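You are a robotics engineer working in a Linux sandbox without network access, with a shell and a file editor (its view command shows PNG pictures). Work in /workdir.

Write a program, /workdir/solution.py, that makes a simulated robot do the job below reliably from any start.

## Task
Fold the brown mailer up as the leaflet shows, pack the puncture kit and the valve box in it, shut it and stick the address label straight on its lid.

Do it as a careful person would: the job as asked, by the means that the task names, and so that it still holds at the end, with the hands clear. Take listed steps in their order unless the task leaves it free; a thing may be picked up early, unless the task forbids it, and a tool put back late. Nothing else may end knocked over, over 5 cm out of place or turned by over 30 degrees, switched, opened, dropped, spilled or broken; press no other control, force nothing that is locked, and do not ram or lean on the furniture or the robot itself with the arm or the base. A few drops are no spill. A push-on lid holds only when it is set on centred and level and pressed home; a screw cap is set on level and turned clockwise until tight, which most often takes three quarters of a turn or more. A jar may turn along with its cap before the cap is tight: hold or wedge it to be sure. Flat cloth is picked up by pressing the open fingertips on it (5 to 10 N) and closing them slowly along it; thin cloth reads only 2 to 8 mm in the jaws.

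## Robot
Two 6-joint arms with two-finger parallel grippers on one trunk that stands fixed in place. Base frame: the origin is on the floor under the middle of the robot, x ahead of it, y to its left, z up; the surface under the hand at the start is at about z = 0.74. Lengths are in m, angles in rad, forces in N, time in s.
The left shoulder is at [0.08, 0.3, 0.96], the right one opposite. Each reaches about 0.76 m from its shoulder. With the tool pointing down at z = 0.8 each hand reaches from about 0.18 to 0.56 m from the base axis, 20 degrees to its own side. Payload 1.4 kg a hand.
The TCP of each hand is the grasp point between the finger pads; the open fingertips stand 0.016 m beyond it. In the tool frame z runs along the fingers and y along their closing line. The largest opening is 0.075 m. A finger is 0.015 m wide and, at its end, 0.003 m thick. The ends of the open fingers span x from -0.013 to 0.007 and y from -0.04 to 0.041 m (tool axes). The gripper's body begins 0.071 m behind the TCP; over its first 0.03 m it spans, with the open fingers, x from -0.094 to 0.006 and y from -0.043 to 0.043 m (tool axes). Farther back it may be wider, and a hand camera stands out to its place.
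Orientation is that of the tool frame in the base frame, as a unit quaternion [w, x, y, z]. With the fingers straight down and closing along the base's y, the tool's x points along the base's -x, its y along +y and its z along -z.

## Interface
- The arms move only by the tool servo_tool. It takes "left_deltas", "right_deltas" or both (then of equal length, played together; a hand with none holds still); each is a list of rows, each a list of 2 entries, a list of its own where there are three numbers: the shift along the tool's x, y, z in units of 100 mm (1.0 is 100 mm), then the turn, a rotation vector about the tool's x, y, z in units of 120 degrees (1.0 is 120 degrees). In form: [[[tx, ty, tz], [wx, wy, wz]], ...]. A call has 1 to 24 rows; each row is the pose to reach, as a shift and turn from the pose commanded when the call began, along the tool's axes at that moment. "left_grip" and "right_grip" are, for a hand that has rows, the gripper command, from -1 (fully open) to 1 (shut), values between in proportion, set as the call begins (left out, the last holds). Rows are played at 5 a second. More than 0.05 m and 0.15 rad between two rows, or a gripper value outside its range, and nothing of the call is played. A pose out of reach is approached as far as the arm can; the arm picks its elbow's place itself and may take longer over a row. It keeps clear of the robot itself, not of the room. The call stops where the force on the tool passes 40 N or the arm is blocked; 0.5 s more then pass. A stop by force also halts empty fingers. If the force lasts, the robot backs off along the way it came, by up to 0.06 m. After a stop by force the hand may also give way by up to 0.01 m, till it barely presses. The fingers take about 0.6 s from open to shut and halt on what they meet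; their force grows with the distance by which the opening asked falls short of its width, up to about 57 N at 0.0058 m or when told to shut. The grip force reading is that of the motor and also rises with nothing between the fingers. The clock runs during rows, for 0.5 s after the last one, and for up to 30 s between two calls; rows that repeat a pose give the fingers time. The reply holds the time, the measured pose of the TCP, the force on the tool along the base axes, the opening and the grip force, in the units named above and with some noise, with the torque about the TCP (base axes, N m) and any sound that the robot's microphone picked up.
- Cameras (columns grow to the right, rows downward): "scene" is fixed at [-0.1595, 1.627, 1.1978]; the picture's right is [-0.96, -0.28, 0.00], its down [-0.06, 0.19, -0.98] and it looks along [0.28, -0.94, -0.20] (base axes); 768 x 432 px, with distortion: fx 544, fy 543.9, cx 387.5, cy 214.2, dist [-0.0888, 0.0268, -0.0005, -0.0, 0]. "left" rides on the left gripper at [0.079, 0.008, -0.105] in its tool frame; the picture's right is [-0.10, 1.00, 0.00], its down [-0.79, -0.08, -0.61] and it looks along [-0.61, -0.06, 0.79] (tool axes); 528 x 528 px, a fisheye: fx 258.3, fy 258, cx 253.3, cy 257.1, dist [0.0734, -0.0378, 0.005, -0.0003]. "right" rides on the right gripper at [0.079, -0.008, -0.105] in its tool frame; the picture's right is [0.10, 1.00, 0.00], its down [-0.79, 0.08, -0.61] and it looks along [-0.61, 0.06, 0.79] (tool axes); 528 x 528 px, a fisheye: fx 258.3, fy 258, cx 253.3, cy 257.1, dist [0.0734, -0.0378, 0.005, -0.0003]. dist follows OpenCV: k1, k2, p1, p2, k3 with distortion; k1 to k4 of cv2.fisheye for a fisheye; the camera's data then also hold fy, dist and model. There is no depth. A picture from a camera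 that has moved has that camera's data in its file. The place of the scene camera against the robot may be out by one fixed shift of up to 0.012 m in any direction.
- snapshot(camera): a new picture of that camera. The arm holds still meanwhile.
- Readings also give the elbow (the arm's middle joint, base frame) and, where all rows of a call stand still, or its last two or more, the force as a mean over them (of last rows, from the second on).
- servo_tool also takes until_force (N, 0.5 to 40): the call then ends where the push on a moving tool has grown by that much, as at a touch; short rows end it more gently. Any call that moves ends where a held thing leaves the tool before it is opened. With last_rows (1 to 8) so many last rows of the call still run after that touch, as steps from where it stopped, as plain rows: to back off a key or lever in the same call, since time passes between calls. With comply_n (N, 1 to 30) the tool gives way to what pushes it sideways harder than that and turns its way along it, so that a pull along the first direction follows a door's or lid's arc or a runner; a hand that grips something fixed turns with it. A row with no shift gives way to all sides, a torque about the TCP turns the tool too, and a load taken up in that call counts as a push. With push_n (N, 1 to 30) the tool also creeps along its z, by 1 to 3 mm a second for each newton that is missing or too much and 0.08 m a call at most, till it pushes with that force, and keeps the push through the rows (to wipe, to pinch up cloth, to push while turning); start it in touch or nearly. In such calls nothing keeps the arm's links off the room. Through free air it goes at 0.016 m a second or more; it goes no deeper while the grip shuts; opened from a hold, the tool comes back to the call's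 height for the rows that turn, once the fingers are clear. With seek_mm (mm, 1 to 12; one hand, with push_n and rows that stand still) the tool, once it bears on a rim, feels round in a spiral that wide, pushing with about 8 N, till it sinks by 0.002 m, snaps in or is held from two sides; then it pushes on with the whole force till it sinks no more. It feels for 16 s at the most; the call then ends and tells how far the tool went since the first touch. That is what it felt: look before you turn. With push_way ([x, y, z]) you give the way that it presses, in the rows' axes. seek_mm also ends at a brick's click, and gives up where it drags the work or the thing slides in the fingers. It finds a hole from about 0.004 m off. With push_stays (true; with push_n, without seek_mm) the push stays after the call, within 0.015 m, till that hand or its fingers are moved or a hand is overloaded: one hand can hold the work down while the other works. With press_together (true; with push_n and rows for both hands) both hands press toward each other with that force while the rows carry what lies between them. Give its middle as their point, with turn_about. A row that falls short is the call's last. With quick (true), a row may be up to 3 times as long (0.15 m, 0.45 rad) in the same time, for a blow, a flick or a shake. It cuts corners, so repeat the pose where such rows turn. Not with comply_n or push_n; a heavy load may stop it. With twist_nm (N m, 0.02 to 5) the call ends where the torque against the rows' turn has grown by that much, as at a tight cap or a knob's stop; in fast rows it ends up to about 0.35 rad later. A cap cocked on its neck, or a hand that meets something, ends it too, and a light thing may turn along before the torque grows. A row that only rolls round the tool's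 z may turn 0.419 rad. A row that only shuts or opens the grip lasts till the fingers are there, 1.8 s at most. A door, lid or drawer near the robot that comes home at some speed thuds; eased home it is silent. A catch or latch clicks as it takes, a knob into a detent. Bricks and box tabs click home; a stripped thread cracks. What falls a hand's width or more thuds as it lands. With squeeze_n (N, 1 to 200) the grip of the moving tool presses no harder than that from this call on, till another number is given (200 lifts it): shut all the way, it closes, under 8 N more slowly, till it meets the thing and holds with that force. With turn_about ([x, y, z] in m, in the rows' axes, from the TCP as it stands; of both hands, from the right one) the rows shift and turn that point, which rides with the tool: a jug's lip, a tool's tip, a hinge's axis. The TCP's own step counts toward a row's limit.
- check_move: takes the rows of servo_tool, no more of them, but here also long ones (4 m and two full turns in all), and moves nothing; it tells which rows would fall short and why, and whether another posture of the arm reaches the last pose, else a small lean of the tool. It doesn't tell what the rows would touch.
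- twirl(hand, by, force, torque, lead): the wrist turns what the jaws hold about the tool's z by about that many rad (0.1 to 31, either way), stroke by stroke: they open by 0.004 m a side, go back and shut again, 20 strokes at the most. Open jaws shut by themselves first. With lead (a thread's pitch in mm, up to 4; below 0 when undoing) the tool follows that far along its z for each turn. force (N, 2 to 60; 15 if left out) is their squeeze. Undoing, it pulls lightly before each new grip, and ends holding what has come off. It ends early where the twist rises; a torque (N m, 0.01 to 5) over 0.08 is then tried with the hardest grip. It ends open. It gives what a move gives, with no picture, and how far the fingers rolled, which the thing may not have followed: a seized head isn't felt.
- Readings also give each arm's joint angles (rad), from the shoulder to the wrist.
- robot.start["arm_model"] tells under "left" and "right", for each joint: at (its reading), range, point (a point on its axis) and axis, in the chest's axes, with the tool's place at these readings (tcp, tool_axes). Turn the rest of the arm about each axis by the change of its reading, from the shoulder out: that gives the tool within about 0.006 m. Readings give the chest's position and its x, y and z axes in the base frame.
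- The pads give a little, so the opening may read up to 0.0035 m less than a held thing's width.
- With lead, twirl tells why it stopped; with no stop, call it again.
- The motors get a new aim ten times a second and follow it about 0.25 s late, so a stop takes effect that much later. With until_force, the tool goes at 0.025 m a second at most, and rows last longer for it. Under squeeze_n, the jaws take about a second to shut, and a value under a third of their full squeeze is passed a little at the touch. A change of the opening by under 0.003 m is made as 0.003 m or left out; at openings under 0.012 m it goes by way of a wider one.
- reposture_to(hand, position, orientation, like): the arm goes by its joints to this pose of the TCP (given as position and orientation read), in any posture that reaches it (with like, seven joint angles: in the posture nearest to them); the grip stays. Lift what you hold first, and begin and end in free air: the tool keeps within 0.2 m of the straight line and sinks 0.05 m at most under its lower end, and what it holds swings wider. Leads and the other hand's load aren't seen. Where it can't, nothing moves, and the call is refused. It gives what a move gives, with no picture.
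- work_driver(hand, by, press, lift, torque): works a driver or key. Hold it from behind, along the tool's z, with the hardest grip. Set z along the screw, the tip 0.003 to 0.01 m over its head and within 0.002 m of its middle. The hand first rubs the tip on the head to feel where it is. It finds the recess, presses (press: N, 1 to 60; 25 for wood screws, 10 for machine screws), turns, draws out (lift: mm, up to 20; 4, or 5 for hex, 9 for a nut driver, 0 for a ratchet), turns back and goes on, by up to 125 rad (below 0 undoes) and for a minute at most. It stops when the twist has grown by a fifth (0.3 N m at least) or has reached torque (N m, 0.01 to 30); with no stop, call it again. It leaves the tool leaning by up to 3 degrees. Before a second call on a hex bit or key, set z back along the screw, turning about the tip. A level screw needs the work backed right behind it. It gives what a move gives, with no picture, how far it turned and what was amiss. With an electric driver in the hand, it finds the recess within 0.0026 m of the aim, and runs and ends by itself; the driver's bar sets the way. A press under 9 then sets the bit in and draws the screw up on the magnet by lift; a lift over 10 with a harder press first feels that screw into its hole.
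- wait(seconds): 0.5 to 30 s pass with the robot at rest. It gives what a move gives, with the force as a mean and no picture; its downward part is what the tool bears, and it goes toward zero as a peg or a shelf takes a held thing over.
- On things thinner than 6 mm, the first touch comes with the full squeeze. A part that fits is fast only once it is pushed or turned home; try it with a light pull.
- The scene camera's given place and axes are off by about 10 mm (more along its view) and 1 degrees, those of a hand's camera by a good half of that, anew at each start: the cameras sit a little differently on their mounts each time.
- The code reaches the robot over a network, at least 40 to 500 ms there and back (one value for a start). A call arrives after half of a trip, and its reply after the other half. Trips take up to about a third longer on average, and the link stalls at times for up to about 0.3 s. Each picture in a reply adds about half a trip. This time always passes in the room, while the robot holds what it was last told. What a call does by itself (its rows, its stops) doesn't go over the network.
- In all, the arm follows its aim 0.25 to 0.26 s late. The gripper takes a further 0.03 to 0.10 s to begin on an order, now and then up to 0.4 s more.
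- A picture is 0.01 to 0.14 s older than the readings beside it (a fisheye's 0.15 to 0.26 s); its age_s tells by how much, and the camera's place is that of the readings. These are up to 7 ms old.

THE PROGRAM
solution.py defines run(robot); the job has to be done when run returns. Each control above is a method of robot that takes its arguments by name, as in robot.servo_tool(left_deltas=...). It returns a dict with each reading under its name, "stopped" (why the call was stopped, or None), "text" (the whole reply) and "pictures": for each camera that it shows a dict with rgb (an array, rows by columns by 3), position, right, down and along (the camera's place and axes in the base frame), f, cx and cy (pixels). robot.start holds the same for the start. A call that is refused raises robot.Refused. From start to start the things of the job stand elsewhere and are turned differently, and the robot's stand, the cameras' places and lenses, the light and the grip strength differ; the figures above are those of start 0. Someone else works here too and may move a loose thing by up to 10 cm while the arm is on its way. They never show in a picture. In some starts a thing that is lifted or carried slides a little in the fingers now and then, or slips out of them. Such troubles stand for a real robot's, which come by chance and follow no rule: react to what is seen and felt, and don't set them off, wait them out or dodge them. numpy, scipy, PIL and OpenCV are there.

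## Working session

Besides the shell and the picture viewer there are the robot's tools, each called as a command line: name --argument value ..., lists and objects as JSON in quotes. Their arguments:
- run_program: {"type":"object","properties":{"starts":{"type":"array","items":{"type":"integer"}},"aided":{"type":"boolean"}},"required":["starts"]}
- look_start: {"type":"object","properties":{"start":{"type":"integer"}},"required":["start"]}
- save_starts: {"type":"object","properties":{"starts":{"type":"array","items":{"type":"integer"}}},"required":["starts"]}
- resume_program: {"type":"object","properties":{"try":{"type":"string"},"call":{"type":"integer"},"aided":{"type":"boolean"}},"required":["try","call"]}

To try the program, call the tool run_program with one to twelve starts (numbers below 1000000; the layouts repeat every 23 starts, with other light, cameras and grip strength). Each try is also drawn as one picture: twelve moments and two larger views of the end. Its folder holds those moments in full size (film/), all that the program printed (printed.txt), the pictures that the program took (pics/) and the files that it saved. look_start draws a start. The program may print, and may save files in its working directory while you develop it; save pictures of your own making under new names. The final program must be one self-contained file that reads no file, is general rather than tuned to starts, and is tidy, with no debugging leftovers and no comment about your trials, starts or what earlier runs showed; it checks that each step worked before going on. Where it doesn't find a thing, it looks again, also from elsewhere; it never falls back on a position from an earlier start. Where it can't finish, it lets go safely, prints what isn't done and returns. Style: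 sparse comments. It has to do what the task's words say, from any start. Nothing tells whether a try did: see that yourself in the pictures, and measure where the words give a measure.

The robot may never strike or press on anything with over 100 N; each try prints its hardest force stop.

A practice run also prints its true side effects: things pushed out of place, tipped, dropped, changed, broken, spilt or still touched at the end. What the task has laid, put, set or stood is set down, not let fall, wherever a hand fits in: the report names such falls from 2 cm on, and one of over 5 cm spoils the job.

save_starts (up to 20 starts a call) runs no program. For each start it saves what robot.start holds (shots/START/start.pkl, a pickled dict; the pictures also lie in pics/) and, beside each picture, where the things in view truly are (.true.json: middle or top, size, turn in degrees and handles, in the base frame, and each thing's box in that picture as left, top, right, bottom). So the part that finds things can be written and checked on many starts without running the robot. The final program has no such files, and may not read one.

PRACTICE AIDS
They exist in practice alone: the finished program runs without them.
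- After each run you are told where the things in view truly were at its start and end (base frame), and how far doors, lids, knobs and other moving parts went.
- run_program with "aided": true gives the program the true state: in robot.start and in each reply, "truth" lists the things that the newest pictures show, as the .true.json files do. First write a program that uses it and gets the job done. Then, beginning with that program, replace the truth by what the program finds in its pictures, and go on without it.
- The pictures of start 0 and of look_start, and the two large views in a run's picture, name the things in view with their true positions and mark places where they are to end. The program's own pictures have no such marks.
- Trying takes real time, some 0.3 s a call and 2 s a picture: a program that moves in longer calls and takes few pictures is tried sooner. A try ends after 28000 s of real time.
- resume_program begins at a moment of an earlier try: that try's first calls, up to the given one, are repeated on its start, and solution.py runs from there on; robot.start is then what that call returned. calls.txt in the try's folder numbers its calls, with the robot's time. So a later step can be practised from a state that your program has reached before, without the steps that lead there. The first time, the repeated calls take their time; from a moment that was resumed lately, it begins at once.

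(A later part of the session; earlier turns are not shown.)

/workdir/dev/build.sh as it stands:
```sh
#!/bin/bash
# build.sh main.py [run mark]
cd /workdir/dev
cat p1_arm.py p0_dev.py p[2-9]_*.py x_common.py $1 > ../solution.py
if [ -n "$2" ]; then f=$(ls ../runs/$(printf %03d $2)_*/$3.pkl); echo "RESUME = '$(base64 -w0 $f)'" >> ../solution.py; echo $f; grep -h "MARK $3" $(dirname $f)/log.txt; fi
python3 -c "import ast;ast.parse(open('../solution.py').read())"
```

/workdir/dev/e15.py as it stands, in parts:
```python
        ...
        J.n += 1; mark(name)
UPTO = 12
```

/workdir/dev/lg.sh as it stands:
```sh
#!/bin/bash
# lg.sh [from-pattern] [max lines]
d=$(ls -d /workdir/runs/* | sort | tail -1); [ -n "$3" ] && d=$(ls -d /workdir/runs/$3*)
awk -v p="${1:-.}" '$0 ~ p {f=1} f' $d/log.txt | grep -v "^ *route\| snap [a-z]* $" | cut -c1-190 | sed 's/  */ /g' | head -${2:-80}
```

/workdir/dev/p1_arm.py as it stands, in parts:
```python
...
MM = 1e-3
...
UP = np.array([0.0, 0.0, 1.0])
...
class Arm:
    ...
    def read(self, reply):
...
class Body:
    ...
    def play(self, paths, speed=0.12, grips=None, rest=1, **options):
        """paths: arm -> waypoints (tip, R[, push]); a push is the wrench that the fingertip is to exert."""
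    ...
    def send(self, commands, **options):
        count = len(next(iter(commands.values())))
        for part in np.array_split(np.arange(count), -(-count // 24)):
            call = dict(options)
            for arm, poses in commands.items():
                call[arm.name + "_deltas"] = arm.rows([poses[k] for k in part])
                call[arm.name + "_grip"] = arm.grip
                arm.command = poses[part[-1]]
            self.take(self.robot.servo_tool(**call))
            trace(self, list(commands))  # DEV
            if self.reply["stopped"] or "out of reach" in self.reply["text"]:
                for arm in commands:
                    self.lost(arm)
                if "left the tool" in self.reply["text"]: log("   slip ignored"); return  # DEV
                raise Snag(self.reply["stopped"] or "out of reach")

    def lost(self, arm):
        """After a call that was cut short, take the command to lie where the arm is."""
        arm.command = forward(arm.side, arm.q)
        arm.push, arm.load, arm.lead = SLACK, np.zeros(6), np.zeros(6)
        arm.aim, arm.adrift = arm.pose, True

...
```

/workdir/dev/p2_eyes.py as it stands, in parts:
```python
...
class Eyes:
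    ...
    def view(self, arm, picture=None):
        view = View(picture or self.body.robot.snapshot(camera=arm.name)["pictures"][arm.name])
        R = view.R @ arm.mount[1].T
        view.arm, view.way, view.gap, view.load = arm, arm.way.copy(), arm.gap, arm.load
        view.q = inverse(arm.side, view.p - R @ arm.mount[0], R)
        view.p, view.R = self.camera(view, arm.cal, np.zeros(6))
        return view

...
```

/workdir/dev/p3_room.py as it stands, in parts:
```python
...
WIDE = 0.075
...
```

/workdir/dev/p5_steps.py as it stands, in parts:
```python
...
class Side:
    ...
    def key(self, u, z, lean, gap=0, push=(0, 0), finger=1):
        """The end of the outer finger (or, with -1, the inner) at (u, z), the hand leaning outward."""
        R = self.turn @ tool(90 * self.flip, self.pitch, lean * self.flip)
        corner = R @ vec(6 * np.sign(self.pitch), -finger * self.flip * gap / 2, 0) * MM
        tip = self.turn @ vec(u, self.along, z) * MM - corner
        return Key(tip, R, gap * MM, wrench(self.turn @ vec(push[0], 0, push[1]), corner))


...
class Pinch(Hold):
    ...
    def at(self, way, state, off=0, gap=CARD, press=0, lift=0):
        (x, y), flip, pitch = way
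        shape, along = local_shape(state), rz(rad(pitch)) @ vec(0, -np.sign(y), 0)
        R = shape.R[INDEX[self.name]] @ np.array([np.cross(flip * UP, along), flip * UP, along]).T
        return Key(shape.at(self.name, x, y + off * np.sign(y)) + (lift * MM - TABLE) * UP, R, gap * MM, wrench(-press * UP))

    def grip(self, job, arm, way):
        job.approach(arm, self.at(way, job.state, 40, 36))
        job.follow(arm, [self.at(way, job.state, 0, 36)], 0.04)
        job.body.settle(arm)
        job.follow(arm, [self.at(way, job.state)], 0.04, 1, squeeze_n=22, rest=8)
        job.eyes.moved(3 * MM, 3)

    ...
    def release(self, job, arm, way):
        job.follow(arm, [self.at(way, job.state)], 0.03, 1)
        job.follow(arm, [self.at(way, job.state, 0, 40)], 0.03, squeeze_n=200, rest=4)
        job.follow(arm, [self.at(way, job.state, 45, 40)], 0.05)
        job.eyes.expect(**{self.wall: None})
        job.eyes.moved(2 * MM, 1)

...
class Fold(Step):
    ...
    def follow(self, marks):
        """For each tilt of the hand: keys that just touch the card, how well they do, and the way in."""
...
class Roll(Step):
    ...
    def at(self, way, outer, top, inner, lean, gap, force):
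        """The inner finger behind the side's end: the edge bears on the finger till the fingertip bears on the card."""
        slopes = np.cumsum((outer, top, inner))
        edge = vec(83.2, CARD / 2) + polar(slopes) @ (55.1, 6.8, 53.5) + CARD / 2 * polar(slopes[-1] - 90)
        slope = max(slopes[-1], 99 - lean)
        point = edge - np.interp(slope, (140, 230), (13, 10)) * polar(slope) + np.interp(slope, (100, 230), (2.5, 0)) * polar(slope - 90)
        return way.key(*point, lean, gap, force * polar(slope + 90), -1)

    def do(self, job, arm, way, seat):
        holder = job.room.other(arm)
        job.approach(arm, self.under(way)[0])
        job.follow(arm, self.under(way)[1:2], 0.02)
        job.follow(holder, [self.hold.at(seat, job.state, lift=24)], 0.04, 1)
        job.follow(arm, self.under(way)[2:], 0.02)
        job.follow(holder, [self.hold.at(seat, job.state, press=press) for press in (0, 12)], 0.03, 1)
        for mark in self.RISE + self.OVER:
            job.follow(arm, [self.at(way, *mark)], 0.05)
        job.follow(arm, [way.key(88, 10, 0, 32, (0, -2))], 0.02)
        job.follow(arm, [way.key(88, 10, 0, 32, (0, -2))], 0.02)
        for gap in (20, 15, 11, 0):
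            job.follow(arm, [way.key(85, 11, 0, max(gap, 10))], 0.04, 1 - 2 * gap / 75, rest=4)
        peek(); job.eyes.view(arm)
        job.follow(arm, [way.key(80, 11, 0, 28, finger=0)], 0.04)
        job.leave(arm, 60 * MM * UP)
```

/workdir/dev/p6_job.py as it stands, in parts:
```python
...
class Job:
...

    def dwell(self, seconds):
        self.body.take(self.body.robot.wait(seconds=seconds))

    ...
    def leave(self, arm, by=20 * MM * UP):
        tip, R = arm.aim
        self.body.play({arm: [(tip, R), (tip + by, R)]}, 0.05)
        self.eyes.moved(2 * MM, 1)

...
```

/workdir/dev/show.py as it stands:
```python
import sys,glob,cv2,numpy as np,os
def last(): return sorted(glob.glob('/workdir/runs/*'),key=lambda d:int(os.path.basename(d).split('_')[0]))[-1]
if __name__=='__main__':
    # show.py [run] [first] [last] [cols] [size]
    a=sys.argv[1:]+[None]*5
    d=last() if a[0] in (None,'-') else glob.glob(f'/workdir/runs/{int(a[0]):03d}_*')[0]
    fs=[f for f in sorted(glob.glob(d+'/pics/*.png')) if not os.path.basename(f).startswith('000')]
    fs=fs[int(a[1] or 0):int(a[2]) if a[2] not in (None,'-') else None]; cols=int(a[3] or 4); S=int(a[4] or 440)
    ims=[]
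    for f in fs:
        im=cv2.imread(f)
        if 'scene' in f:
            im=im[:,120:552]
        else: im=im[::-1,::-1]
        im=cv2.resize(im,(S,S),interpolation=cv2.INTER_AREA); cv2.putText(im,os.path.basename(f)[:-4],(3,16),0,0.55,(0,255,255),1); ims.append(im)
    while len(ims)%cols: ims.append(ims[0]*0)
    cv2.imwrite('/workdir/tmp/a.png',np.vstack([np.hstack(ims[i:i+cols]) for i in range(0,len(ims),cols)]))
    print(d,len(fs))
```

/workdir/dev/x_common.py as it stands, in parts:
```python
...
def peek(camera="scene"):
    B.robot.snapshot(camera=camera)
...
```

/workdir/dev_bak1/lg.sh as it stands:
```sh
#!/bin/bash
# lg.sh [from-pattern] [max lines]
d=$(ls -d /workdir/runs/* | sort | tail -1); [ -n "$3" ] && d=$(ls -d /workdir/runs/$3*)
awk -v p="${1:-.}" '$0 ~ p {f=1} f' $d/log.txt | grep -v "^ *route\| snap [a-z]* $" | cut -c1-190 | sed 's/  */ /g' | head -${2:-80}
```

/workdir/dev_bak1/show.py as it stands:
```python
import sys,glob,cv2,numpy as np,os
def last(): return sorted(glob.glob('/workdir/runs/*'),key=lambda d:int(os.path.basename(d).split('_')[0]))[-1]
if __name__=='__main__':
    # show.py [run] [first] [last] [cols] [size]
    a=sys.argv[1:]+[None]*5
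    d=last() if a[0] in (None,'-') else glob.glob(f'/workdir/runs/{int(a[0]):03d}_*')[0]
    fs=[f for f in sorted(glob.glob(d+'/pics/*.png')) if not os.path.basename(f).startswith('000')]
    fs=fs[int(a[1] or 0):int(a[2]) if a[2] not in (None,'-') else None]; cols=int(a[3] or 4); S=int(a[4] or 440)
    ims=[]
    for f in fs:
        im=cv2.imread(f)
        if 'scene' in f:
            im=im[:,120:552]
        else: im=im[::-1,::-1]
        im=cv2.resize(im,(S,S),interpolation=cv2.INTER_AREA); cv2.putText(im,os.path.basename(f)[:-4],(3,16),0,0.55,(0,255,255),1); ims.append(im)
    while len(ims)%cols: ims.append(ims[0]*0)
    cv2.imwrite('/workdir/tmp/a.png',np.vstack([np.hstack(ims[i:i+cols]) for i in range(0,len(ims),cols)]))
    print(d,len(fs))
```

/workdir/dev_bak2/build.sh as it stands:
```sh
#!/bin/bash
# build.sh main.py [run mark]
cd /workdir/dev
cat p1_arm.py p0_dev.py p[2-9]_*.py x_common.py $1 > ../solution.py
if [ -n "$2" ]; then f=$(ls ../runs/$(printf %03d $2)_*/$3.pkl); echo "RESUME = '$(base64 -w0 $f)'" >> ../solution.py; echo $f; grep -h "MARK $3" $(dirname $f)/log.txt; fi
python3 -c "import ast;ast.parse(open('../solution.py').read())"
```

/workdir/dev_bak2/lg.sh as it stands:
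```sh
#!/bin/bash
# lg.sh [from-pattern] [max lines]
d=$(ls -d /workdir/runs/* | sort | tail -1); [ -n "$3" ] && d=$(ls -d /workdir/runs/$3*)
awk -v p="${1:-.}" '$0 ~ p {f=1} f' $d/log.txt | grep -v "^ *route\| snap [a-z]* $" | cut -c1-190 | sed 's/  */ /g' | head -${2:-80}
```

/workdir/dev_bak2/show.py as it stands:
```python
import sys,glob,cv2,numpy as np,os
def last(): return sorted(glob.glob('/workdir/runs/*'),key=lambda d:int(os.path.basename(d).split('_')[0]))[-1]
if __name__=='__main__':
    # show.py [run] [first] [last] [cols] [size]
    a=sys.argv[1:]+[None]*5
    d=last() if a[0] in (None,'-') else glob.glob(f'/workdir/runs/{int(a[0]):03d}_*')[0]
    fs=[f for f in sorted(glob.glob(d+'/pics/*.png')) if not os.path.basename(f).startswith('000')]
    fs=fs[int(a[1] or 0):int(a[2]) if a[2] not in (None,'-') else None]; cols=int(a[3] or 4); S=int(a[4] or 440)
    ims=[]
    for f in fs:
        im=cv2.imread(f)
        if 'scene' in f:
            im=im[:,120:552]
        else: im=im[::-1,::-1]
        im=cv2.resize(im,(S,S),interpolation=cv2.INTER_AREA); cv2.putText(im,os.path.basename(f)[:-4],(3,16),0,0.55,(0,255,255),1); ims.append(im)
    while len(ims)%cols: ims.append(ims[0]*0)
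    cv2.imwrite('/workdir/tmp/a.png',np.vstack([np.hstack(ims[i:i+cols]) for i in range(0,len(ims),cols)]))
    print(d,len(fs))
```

```bash
cd /workdir/dev && ./lg.sh "^26[3-9]" 24 | cut -c1-170; echo; ./lg.sh "^30[3-9]" 30 | cut -c1-170
```

```text
263 r [ 73.2 -11.4 69.9] e [-2.5 -2.1 -0.7] F [ 2. -2. 1.] g 68.8/0 top_r=37 inner_r=14 back_ear_r=91
264 r [ 65.8 -10.1 59.7] e [-2.2 -0.8 -1.8] F [ 1. -2. 3.] g 65.9/0 top_r=63 back_ear_r=92 back=82
265 r [ 65.7 -10. 42.3] e [ 2.3 -0.7 -3.1] F [ 1. -2. 3.] g 57.7/0 mailer=(408, 82, 741, -87, 0) top_r=81 inner_r=32 outer_r=88 back_ear_r=90 back=83
266 r [72.3 -9.1 26. ] e [ 5.1 0.3 -1.3] F [ 1. -1. 1.] g 47.0/1 mailer=(408, 82, 742, -87, 0) inner_r=57 top_r=91 back=84
267 r [75. -9.1 20.9] e [ 4. 0.3 -0. ] F [-0. -2. 2.] g 35.2/0 outer_r=89 inner_r=70 top_r=92 back=85
268 r [ 72.5 -10.1 19.5] e [-2. -0.7 2. ] F [ 0. -2. 1.] g 26.3/1 mailer=(408, 81, 742, -87, 0) front_ear_r=90 back_ear_r=89
269 r [ 68.2 -10.6 13.6] e [-3.8 -1.2 1.5] F [ 1. -1. 2.] g 32.2/1 inner_r=64
270 r [ 68.2 -10.6 13.6] e [-3.8 -1.2 1.5] F [ 2. -2. 2.] g 32.2/0 
271 r [ 72.3 -10. 14.3] e [-2.7 -0.6 1.2] F [-1. 2. 0.] g 20.7/9 inner_r=84 top_r=82
272 r [ 74.9 -10.3 14.4] e [-2.6 -0.9 1.4] F [ 0. -0. 0.] g 14.1/6 front=90 inner_r=103 outer_r=90 top_r=71 back_ear_r=90
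 !! stopped in row 3 (right hand): the held thing left the tool; the commanded pose is now the measured one ['stopped in row 3 (right hand): the held thing left the tool;
 slip ignored
273 r [ 77.3 -11.3 13. ] e [-2.2 -1.9 -0.1] F [ 1. -0. -0.] g 13.3/0 inner_r=108 top_r=70
 !! stopped in row 2 (right hand): the held thing left the tool; the commanded pose is now the measured one ['stopped in row 2 (right hand): the held thing left the tool;
 slip ignored
274 r [78.2 -9.9 13.4] e [-1.8 -0.5 0.3] F [-0. -0. -0.] g 8.5/58 mailer=(409, 81, 742, -87, 0) inner_r=110
277 r [78.2 -9.8 13.4] e [-1.8 -0.4 0.4] F [-0. -1. 0.] g 28.5/1 front=89 outer_r=89 inner_r=99 back_ear_r=89
278 r [80.4 -7.2 73.3] e [0.4 2.2 0.3] F [ 1. -0. -1.] g 28.5/0 mailer=(410, 79, 743, -87, 1) inner_r=61 top_r=52 front_ear_r=89 outer_r=51 back_ear_r=88 back=84 outer_l=
 SYNC {'front': 89, 'back': 85, 'front_ear_r': 89, 'back_ear_r': 89, 'outer_r': 51, 'top_r': 53, 'inner_r': 61, 'front_ear_l': 89, 'back_ear_l': 87}
280 r [ 409.4 -162.4 231. ] e [-0.7 -0.1 1. ] F [-1. 2. 0.] g 28.5/0 
282 l [ 26.1 -31.7 71.3] e [26.1 30.3 43.3] F [-0. 2. -1.] g 2.6/25 w[ 8.2 -8.1 -1.2] mailer=(440, 52, 771, -88, 14) front=69 inner_r=60 outer_l=2 back=81 top_r=51 top_l=
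283 l [ 29. -30.5 75. ] e [29. 31.6 47. ] F [-1. 1. -1.] g 39.6/0 w[ 8.6 -9.1 -1.5] mailer=(443, 54, 741, -88, 0) outer_r=50 back=79 outer_l=0
284 l [ 26.4 -36. 123.4] e [26.4 27. 50.4] F [-1. -0. -2.] g 39.6/0 w[ 9. -9.5 -1.7] 
MARK roll_r 284

303 l [-153. 39.1 28.5] e [36.9 38.9 25.2] F [-0. 1. -1.] g 0.0/44 w[ 7.4 -9.8 -1.2] 
304 r [ -4.9 -62.5 32.6] e [-4.9 -0.5 4.6] F [ 2. -0. 17.] g 2.6/24 w[0. 1.4 0.5] mailer=(407, 53, 742, -87, 0) front=89
305 l [-159.8 44.6 39.4] e [33.8 44.4 28.5] F [ 0. -1. 1.] g 0.0/44 w[ 8.8 -8.9 -1.3] 
306 l [-152.4 38.4 71.4] e [29.1 38.2 29.9] F [-0. 1. -1.] g 0.0/45 w[ 8.9 -9.7 -0.9] 
307 l [-135.2 34.1 102.6] e [26.8 33.9 34.5] F [-1. 2. -2.] g 10.0/0 w[ 9.1 -10.2 -1.5] 
308 l [-121.6 31.3 116.8] e [23.3 31.1 35.3] F [-1. 2. -2.] g 30.0/0 w[ 9.1 -10. -1.1] 
309 l [-102.7 28.9 123.1] e [20.6 28.7 36.9] F [-1. 2. -1.] g 50.0/0 w[ 8.8 -9.5 -1.4] 
310 l [-69.9 23.6 118.2] e [24. 23.4 36.7] F [-1. 1. -0.] g 65.9/0 w[ 7.9 -9.2 -1.8] 
311 l [-54. 23.2 108. ] e [22.2 23. 36.6] F [-1. -2. -0.] g 68.8/0 w[ 7.5 -8.9 -1.7] 
312 l [-52. 17.9 90. ] e [16.4 17.7 27.6] F [-2. -1. -0.] g 65.9/0 w[ 5.6 -6.9 -2.1] 
313 l [-53.4 19. 75.1] e [10.3 18.9 28.8] F [-1. -1. 0.] g 58.1/0 w[ 5.3 -5.7 -1.5] 
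314 l [-59.9 24.2 58. ] e [ 7.5 24. 29.7] F [-1. -2. -1.] g 47.0/0 w[ 5.5 -4.9 -1.4] 
315 l [-63.8 26.7 53.4] e [ 7.1 26.5 31.6] F [-2. -1. 0.] g 35.2/0 w[ 5.8 -4.8 -1.1] 
316 l [-63. 30.1 55.8] e [11.5 29.9 37.3] F [-2. -2. 1.] g 25.9/0 w[ 6.5 -5.8 -0.9] mailer=(407, 54, 742, -87, 0)
317 l [-51.3 33.5 56.1] e [20.7 33.3 43.1] F [-2. -2. 1.] g 31.8/0 w[ 7.6 -7. -1.2] 
318 l [-51.2 33.5 56.1] e [20.8 33.3 43.1] F [-1. -2. 1.] g 31.8/0 w[ 7.7 -7.1 -1.2] 
319 l [-50.5 35.4 59.5] e [24.5 35.2 45.5] F [ 2. 1. -1.] g 20.0/0 w[ 8.3 -8.3 -1.6] back_ear_l=88
320 l [-52.4 36.5 59.3] e [25.1 36.3 45.3] F [ 1. 1. -0.] g 15.2/0 w[ 8.7 -8.4 -1.3] back_ear_l=90
321 l [-53.9 37.1 59.6] e [25.6 36.9 45.6] F [1. 2. 0.] g 11.1/0 w[ 8.7 -8.6 -1.1] 
322 l [-51.7 38.3 64. ] e [28.3 38.1 50. ] F [ 0. -1. 1.] g 0.0/45 w[ 9.2 -9. -1.6] mailer=(408, 55, 742, -87, 0) back_ear_l=87 back=80
 !! stopped in row 2 (left hand): the force on the tool passed its limit at 44 N (the readings are from after the stop); the commanded pose is now the measured one ['stop
```

```bash
cd /workdir/dev && python3 - <<'EOF'
p=open('p5_steps.py').read()
a=p.index("        job.follow(arm, [way.key(88, 10, 0, 32, (0, -2))], 0.02)")
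p=p[:a]+'''        astride = way.key(75, 18, 0, 28, finger=0)
        job.follow(arm, [astride], 0.02)
        job.squeeze(arm, 10)
        for press in (0, 8, 16, 24):
            job.follow(arm, [way.key(80, 18, 0, 10, (0, -press), 0)], 0.02, 1, rest=3)
        peek(); job.eyes.view(arm)
        job.follow(arm, [way.key(80, 18, 0, 10, finger=0)], 0.02, 1)
        job.unclasp(arm, 28)
        job.leave(arm, 60 * MM * UP)
'''
p=p.replace("job.follow(arm, [self.at(way, job.state)], 0.04, 1, squeeze_n=22, rest=8)","job.squeeze(arm, 22)")
p=p.replace("job.follow(arm, [self.at(way, job.state, 0, 40)], 0.03, squeeze_n=200, rest=4)","job.unclasp(arm, 40)")
open('p5_steps.py','w').write(p)
p=open('p6_job.py').read()
p=p.replace('''    def dwell(self''','''    def squeeze(self, arm, force):
        self.body.play({arm: [(*arm.aim, arm.push)]}, grips={arm: 1}, rest=8, squeeze_n=force)

    def unclasp(self, arm, gap):
        self.body.play({arm: [(*arm.aim, arm.push)]}, grips={arm: 1 - 2 * gap * MM / WIDE}, rest=3, squeeze_n=200)

    def dwell(self''')
open('p6_job.py','w').write(p)
p=open('p1_arm.py').read()
p=p.replace('''                for arm in commands:
                    self.lost(arm)
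''','''                for arm in self.arms if self.reply["stopped"] else commands:
                    self.lost(arm)
''').replace("arm.aim, arm.adrift = arm.pose, True",'arm.aim, arm.adrift = arm.pose, arm.adrift or not self.reply["stopped"]')
open('p1_arm.py','w').write(p)
EOF
sed -i 's/UPTO = 12/UPTO = 11/' e15.py; ./build.sh e15.py 47 stand
```

```text
../runs/047_start13/stand.pkl
MARK stand 242
```

resume_program --try "runs/047_start13" --call 242 --aided true

```text
start 13: the program ran to its end; ended at 619 s after 46 calls; force stops 0; side effects: none; picture: runs/049_start13/film.png
truly, at the start (base frame, m): brown mailer middle [0.39, -0.017, 0.741], turned -42.0 degrees; puncture kit middle [0.247, 0.293, 0.748], turned 168.0 degrees; brown mailer inside top [0.393, -0.014, 0.743], turned -42.0 degrees; valve box middle [0.396, 0.38, 0.748], turned 95.0 degrees; address label middle [0.316, -0.325, 0.815], turned -114.0 degrees; brown mailer front wall middle [0.331, -0.083, 0.741], turned to 0.0 degrees (shut 90.0, open 0.0); brown mailer right front ear middle [0.412, -0.154, 0.741], turned to -0.0 degrees (shut 90.0, open 0.0); brown mailer left front ear middle [0.252, -0.012, 0.741], turned to -0.0 degrees (shut 90.0, open 0.0); brown mailer left back ear middle [0.368, 0.12, 0.741], turned to 0.0 degrees (shut 90.0, open 0.0); brown mailer left lid wing middle [0.44, 0.177, 0.741], turned to 0.0 degrees (shut 90.0, open 0.0); brown mailer left inner wall middle [0.261, 0.097, 0.741], turned to 0.0 degrees (shut 90.0, open 0.0); brown mailer right outer wall middle [0.473, -0.091, 0.741], turned to 0.0 degrees (shut 90.0, open 0.0); brown mailer left wall top middle [0.284, 0.077, 0.741], turned to 0.0 degrees (shut 90.0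, open 0.0); brown mailer left outer wall middle [0.307, 0.057, 0.741], turned to 0.0 degrees (shut 90.0, open 0.0); brown mailer right wall top middle [0.496, -0.111, 0.741], turned to 0.0 degrees (shut 90.0, open 0.0); label feeder middle [0.34, -0.335, 0.777], turned -114.0 degrees
truly, at the end (base frame, m): brown mailer middle [0.409, 0.082, 0.741], turned -86.0 degrees; puncture kit middle [0.288, 0.344, 0.748], turned 168.0 degrees; brown mailer inside top [0.413, 0.082, 0.743], turned -86.0 degrees; valve box middle [0.396, 0.38, 0.748], turned 95.0 degrees; address label middle [0.316, -0.325, 0.815], turned -114.0 degrees; brown mailer front wall middle [0.343, 0.078, 0.768], turned to 81.8 degrees (shut 90.0, open 0.0); brown mailer left front ear middle [0.365, 0.16, 0.771], turned to 88.7 degrees (shut 90.0, open 0.0); brown mailer right front ear middle [0.375, -0.001, 0.771], turned to 89.4 degrees (shut 90.0, open 0.0); brown mailer right inner wall middle [0.415, -0.02, 0.803], turned to 43.3 degrees (shut 90.0, open 0.0); brown mailer left back ear middle [0.441, 0.165, 0.771], turned to 86.9 degrees (shut 90.0, open 0.0); brown mailer back wall middle [0.473, 0.086, 0.769], turned to 83.8 degrees (shut 90.0, open 0.0); brown mailer lid middle [0.482, 0.086, 0.856], turned to 0.2 degrees (shut 90.0, open 0.0); brown mailer left outer wall middle [0.402, 0.192, 0.742], turned to 0.0 degrees (shut 90.0, open 0.0); brown mailer right outer wall middle [0.415, -0.022, 0.761], turned to 43.4 degrees (shut 90.0, open 0.0); brown mailer right back ear middle [0.451, 0.003, 0.771], turned to 88.5 degrees (shut 90.0, open 0.0); brown mailer right wall top middle [0.416, -0.041, 0.783], turned to 53.3 degrees (shut 90.0, open 0.0)
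truly, parts that move: brown mailer front wall turns from 90 (shut) to 0 (open) degrees: 0 at the start, 0 to 89.4 on the way, 81.8 at the end; brown mailer right front ear turns from 90 (shut) to 0 (open) degrees: -0 at the start, -0 to 91.6 on the way, 89.4 at the end; brown mailer left front ear turns from 90 (shut) to 0 (open) degrees: -0 at the start, -0 to 88.7 on the way, 88.7 at the end; brown mailer left back ear turns from 90 (shut) to 0 (open) degrees: 0 at the start, 0 to 87 on the way, 86.9 at the end; brown mailer left lid wing turns from 90 (shut) to 0 (open) degrees: 0 at the start, 0 to 0.9 on the way, 0.9 at the end; brown mailer left inner wall turns from 90 (shut) to 0 (open) degrees: 0 at the start, 0 to 0 on the way, -0 at the end; brown mailer right outer wall turns from 90 (shut) to 0 (open) degrees: 0 at the start, 0 to 90.5 on the way, 43.4 at the end; brown mailer left wall top turns from 90 (shut) to 0 (open) degrees: 0 at the start, 0 to 0 on the way, -0 at the end
mark roll_r 288
```

```bash
cd /workdir/dev && ./lg.sh "^26[6-9]" 24 | cut -c1-170; python3 show.py - 3 - 3 500
```

```text
266 r [ 91.5 -12.4 78.7] e [-1.7 -3.1 -2.1] F [ 3. -2. 0.] g 65.9/0 inner_r=10 top_r=12 outer_r=90 back_ear_r=90
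267 r [ 72.7 -10.8 69.5] e [-3. -1.4 -1.1] F [ 2. -1. 2.] g 68.8/1 top_r=37 inner_r=14 back_ear_r=91
268 r [ 65.4 -10.4 59.4] e [-2.6 -1. -2.2] F [ 2. -1. 1.] g 65.9/1 top_r=64 back_ear_r=92 back=82
269 r [ 63.8 -10.7 44. ] e [ 0.4 -1.3 -1.4] F [ 2. -1. 3.] g 57.7/1 top_r=81 inner_r=28 back_ear_r=94 back=83
270 r [71.2 -9.6 24.2] e [ 4. -0.2 -3.1] F [ 1. -2. 1.] g 47.0/1 outer_r=88 front_ear_r=90 inner_r=53 top_r=94 back_ear_r=90 back=85
271 r [ 73.1 -10. 19.1] e [ 2.2 -0.6 -1.8] F [ 1. -2. 2.] g 35.2/1 outer_r=89 inner_r=65 top_r=96 back=86
272 r [ 70.3 -10.7 18.1] e [-4.2 -1.4 0.6] F [ 0. -3. 2.] g 26.3/1 mailer=(409, 81, 742, -87, 0)
273 r [ 70.8 -11.1 20.2] e [-4.2 -1.7 0.2] F [ 1. -1. -2.] g 26.3/1 inner_r=62
274 r [ 71.4 -11.1 20.1] e [-3.6 -1.8 0.1] F [ 1. -0. -0.] g 22.9/10 inner_r=68 top_r=93
275 r [ 72.1 -11.6 20.1] e [-7.9 -2.3 0.1] F [-3. 1. -0.] g 22.6/7 inner_r=69 back_ear_r=89 back=85
276 r [70.5 -9.9 21.9] e [-9.5 -0.5 1.9] F [-3. 1. 9.] g 21.5/8 w[0. 2.1 0.5] mailer=(409, 81, 741, -87, 0) inner_r=73 top_r=90
277 r [69.1 -8.7 22.8] e [-10.9 0.7 2.7] F [-1. -0. 14.] g 21.5/8 w[0.5 2.4 0.5] inner_r=74
278 r [68.9 -9.1 19.8] e [-11.1 0.2 -0.3] F [-1. -0. 21.] g 21.8/12 w[0.5 2.5 0.5] top_r=89
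281 r [ 72.4 -12.5 15.8] e [-7.6 -3.2 -4.3] F [-0. -0. -1.] g 21.5/8 w[-0.4 2. 0.4] mailer=(409, 81, 742, -87, 0) inner_r=78 top_r=87
282 r [ 72.5 -12.4 16. ] e [-7.5 -3.1 -4. ] F [-1. -0. -1.] g 28.5/1 w[-0.4 2. 0.4] inner_r=74
283 r [ 77.5 -11.6 77.3] e [-2.5 -2.3 -2.7] F [ 0. -1. -2.] g 28.5/0 inner_r=45 top_r=58 front_ear_r=89 outer_r=56 back_ear_r=88 back=84
 SYNC {'front': 89, 'back': 85, 'front_ear_r': 89, 'back_ear_r': 90, 'outer_r': 56, 'top_r': 58, 'inner_r': 45, 'front_ear_l': 89, 'back_ear_l': 87}
285 r [ 410.4 -159.8 228.1] e [-1.8 1.6 -1.9] F [0. 2. 1.] g 28.5/0 inner_r=43 outer_r=43 top_r=53
286 l [ 1.9 -60.4 28. ] e [ 1.9 1.8 -0. ] F [ 0. 2. -2.] g 2.6/24 mailer=(408, 81, 742, -86, 0)
287 l [ 0.6 -59.2 28.3] e [0.6 3. 0.4] F [ 0. 0. -1.] g 39.6/0 mailer=(409, 82, 741, -86, 0) front=82
288 l [ -0.2 -62.1 72.6] e [-0.2 1.2 -0.4] F [-1. 0. -3.] g 39.6/0 
MARK roll_r 288
/workdir/runs/049_start13 3
```

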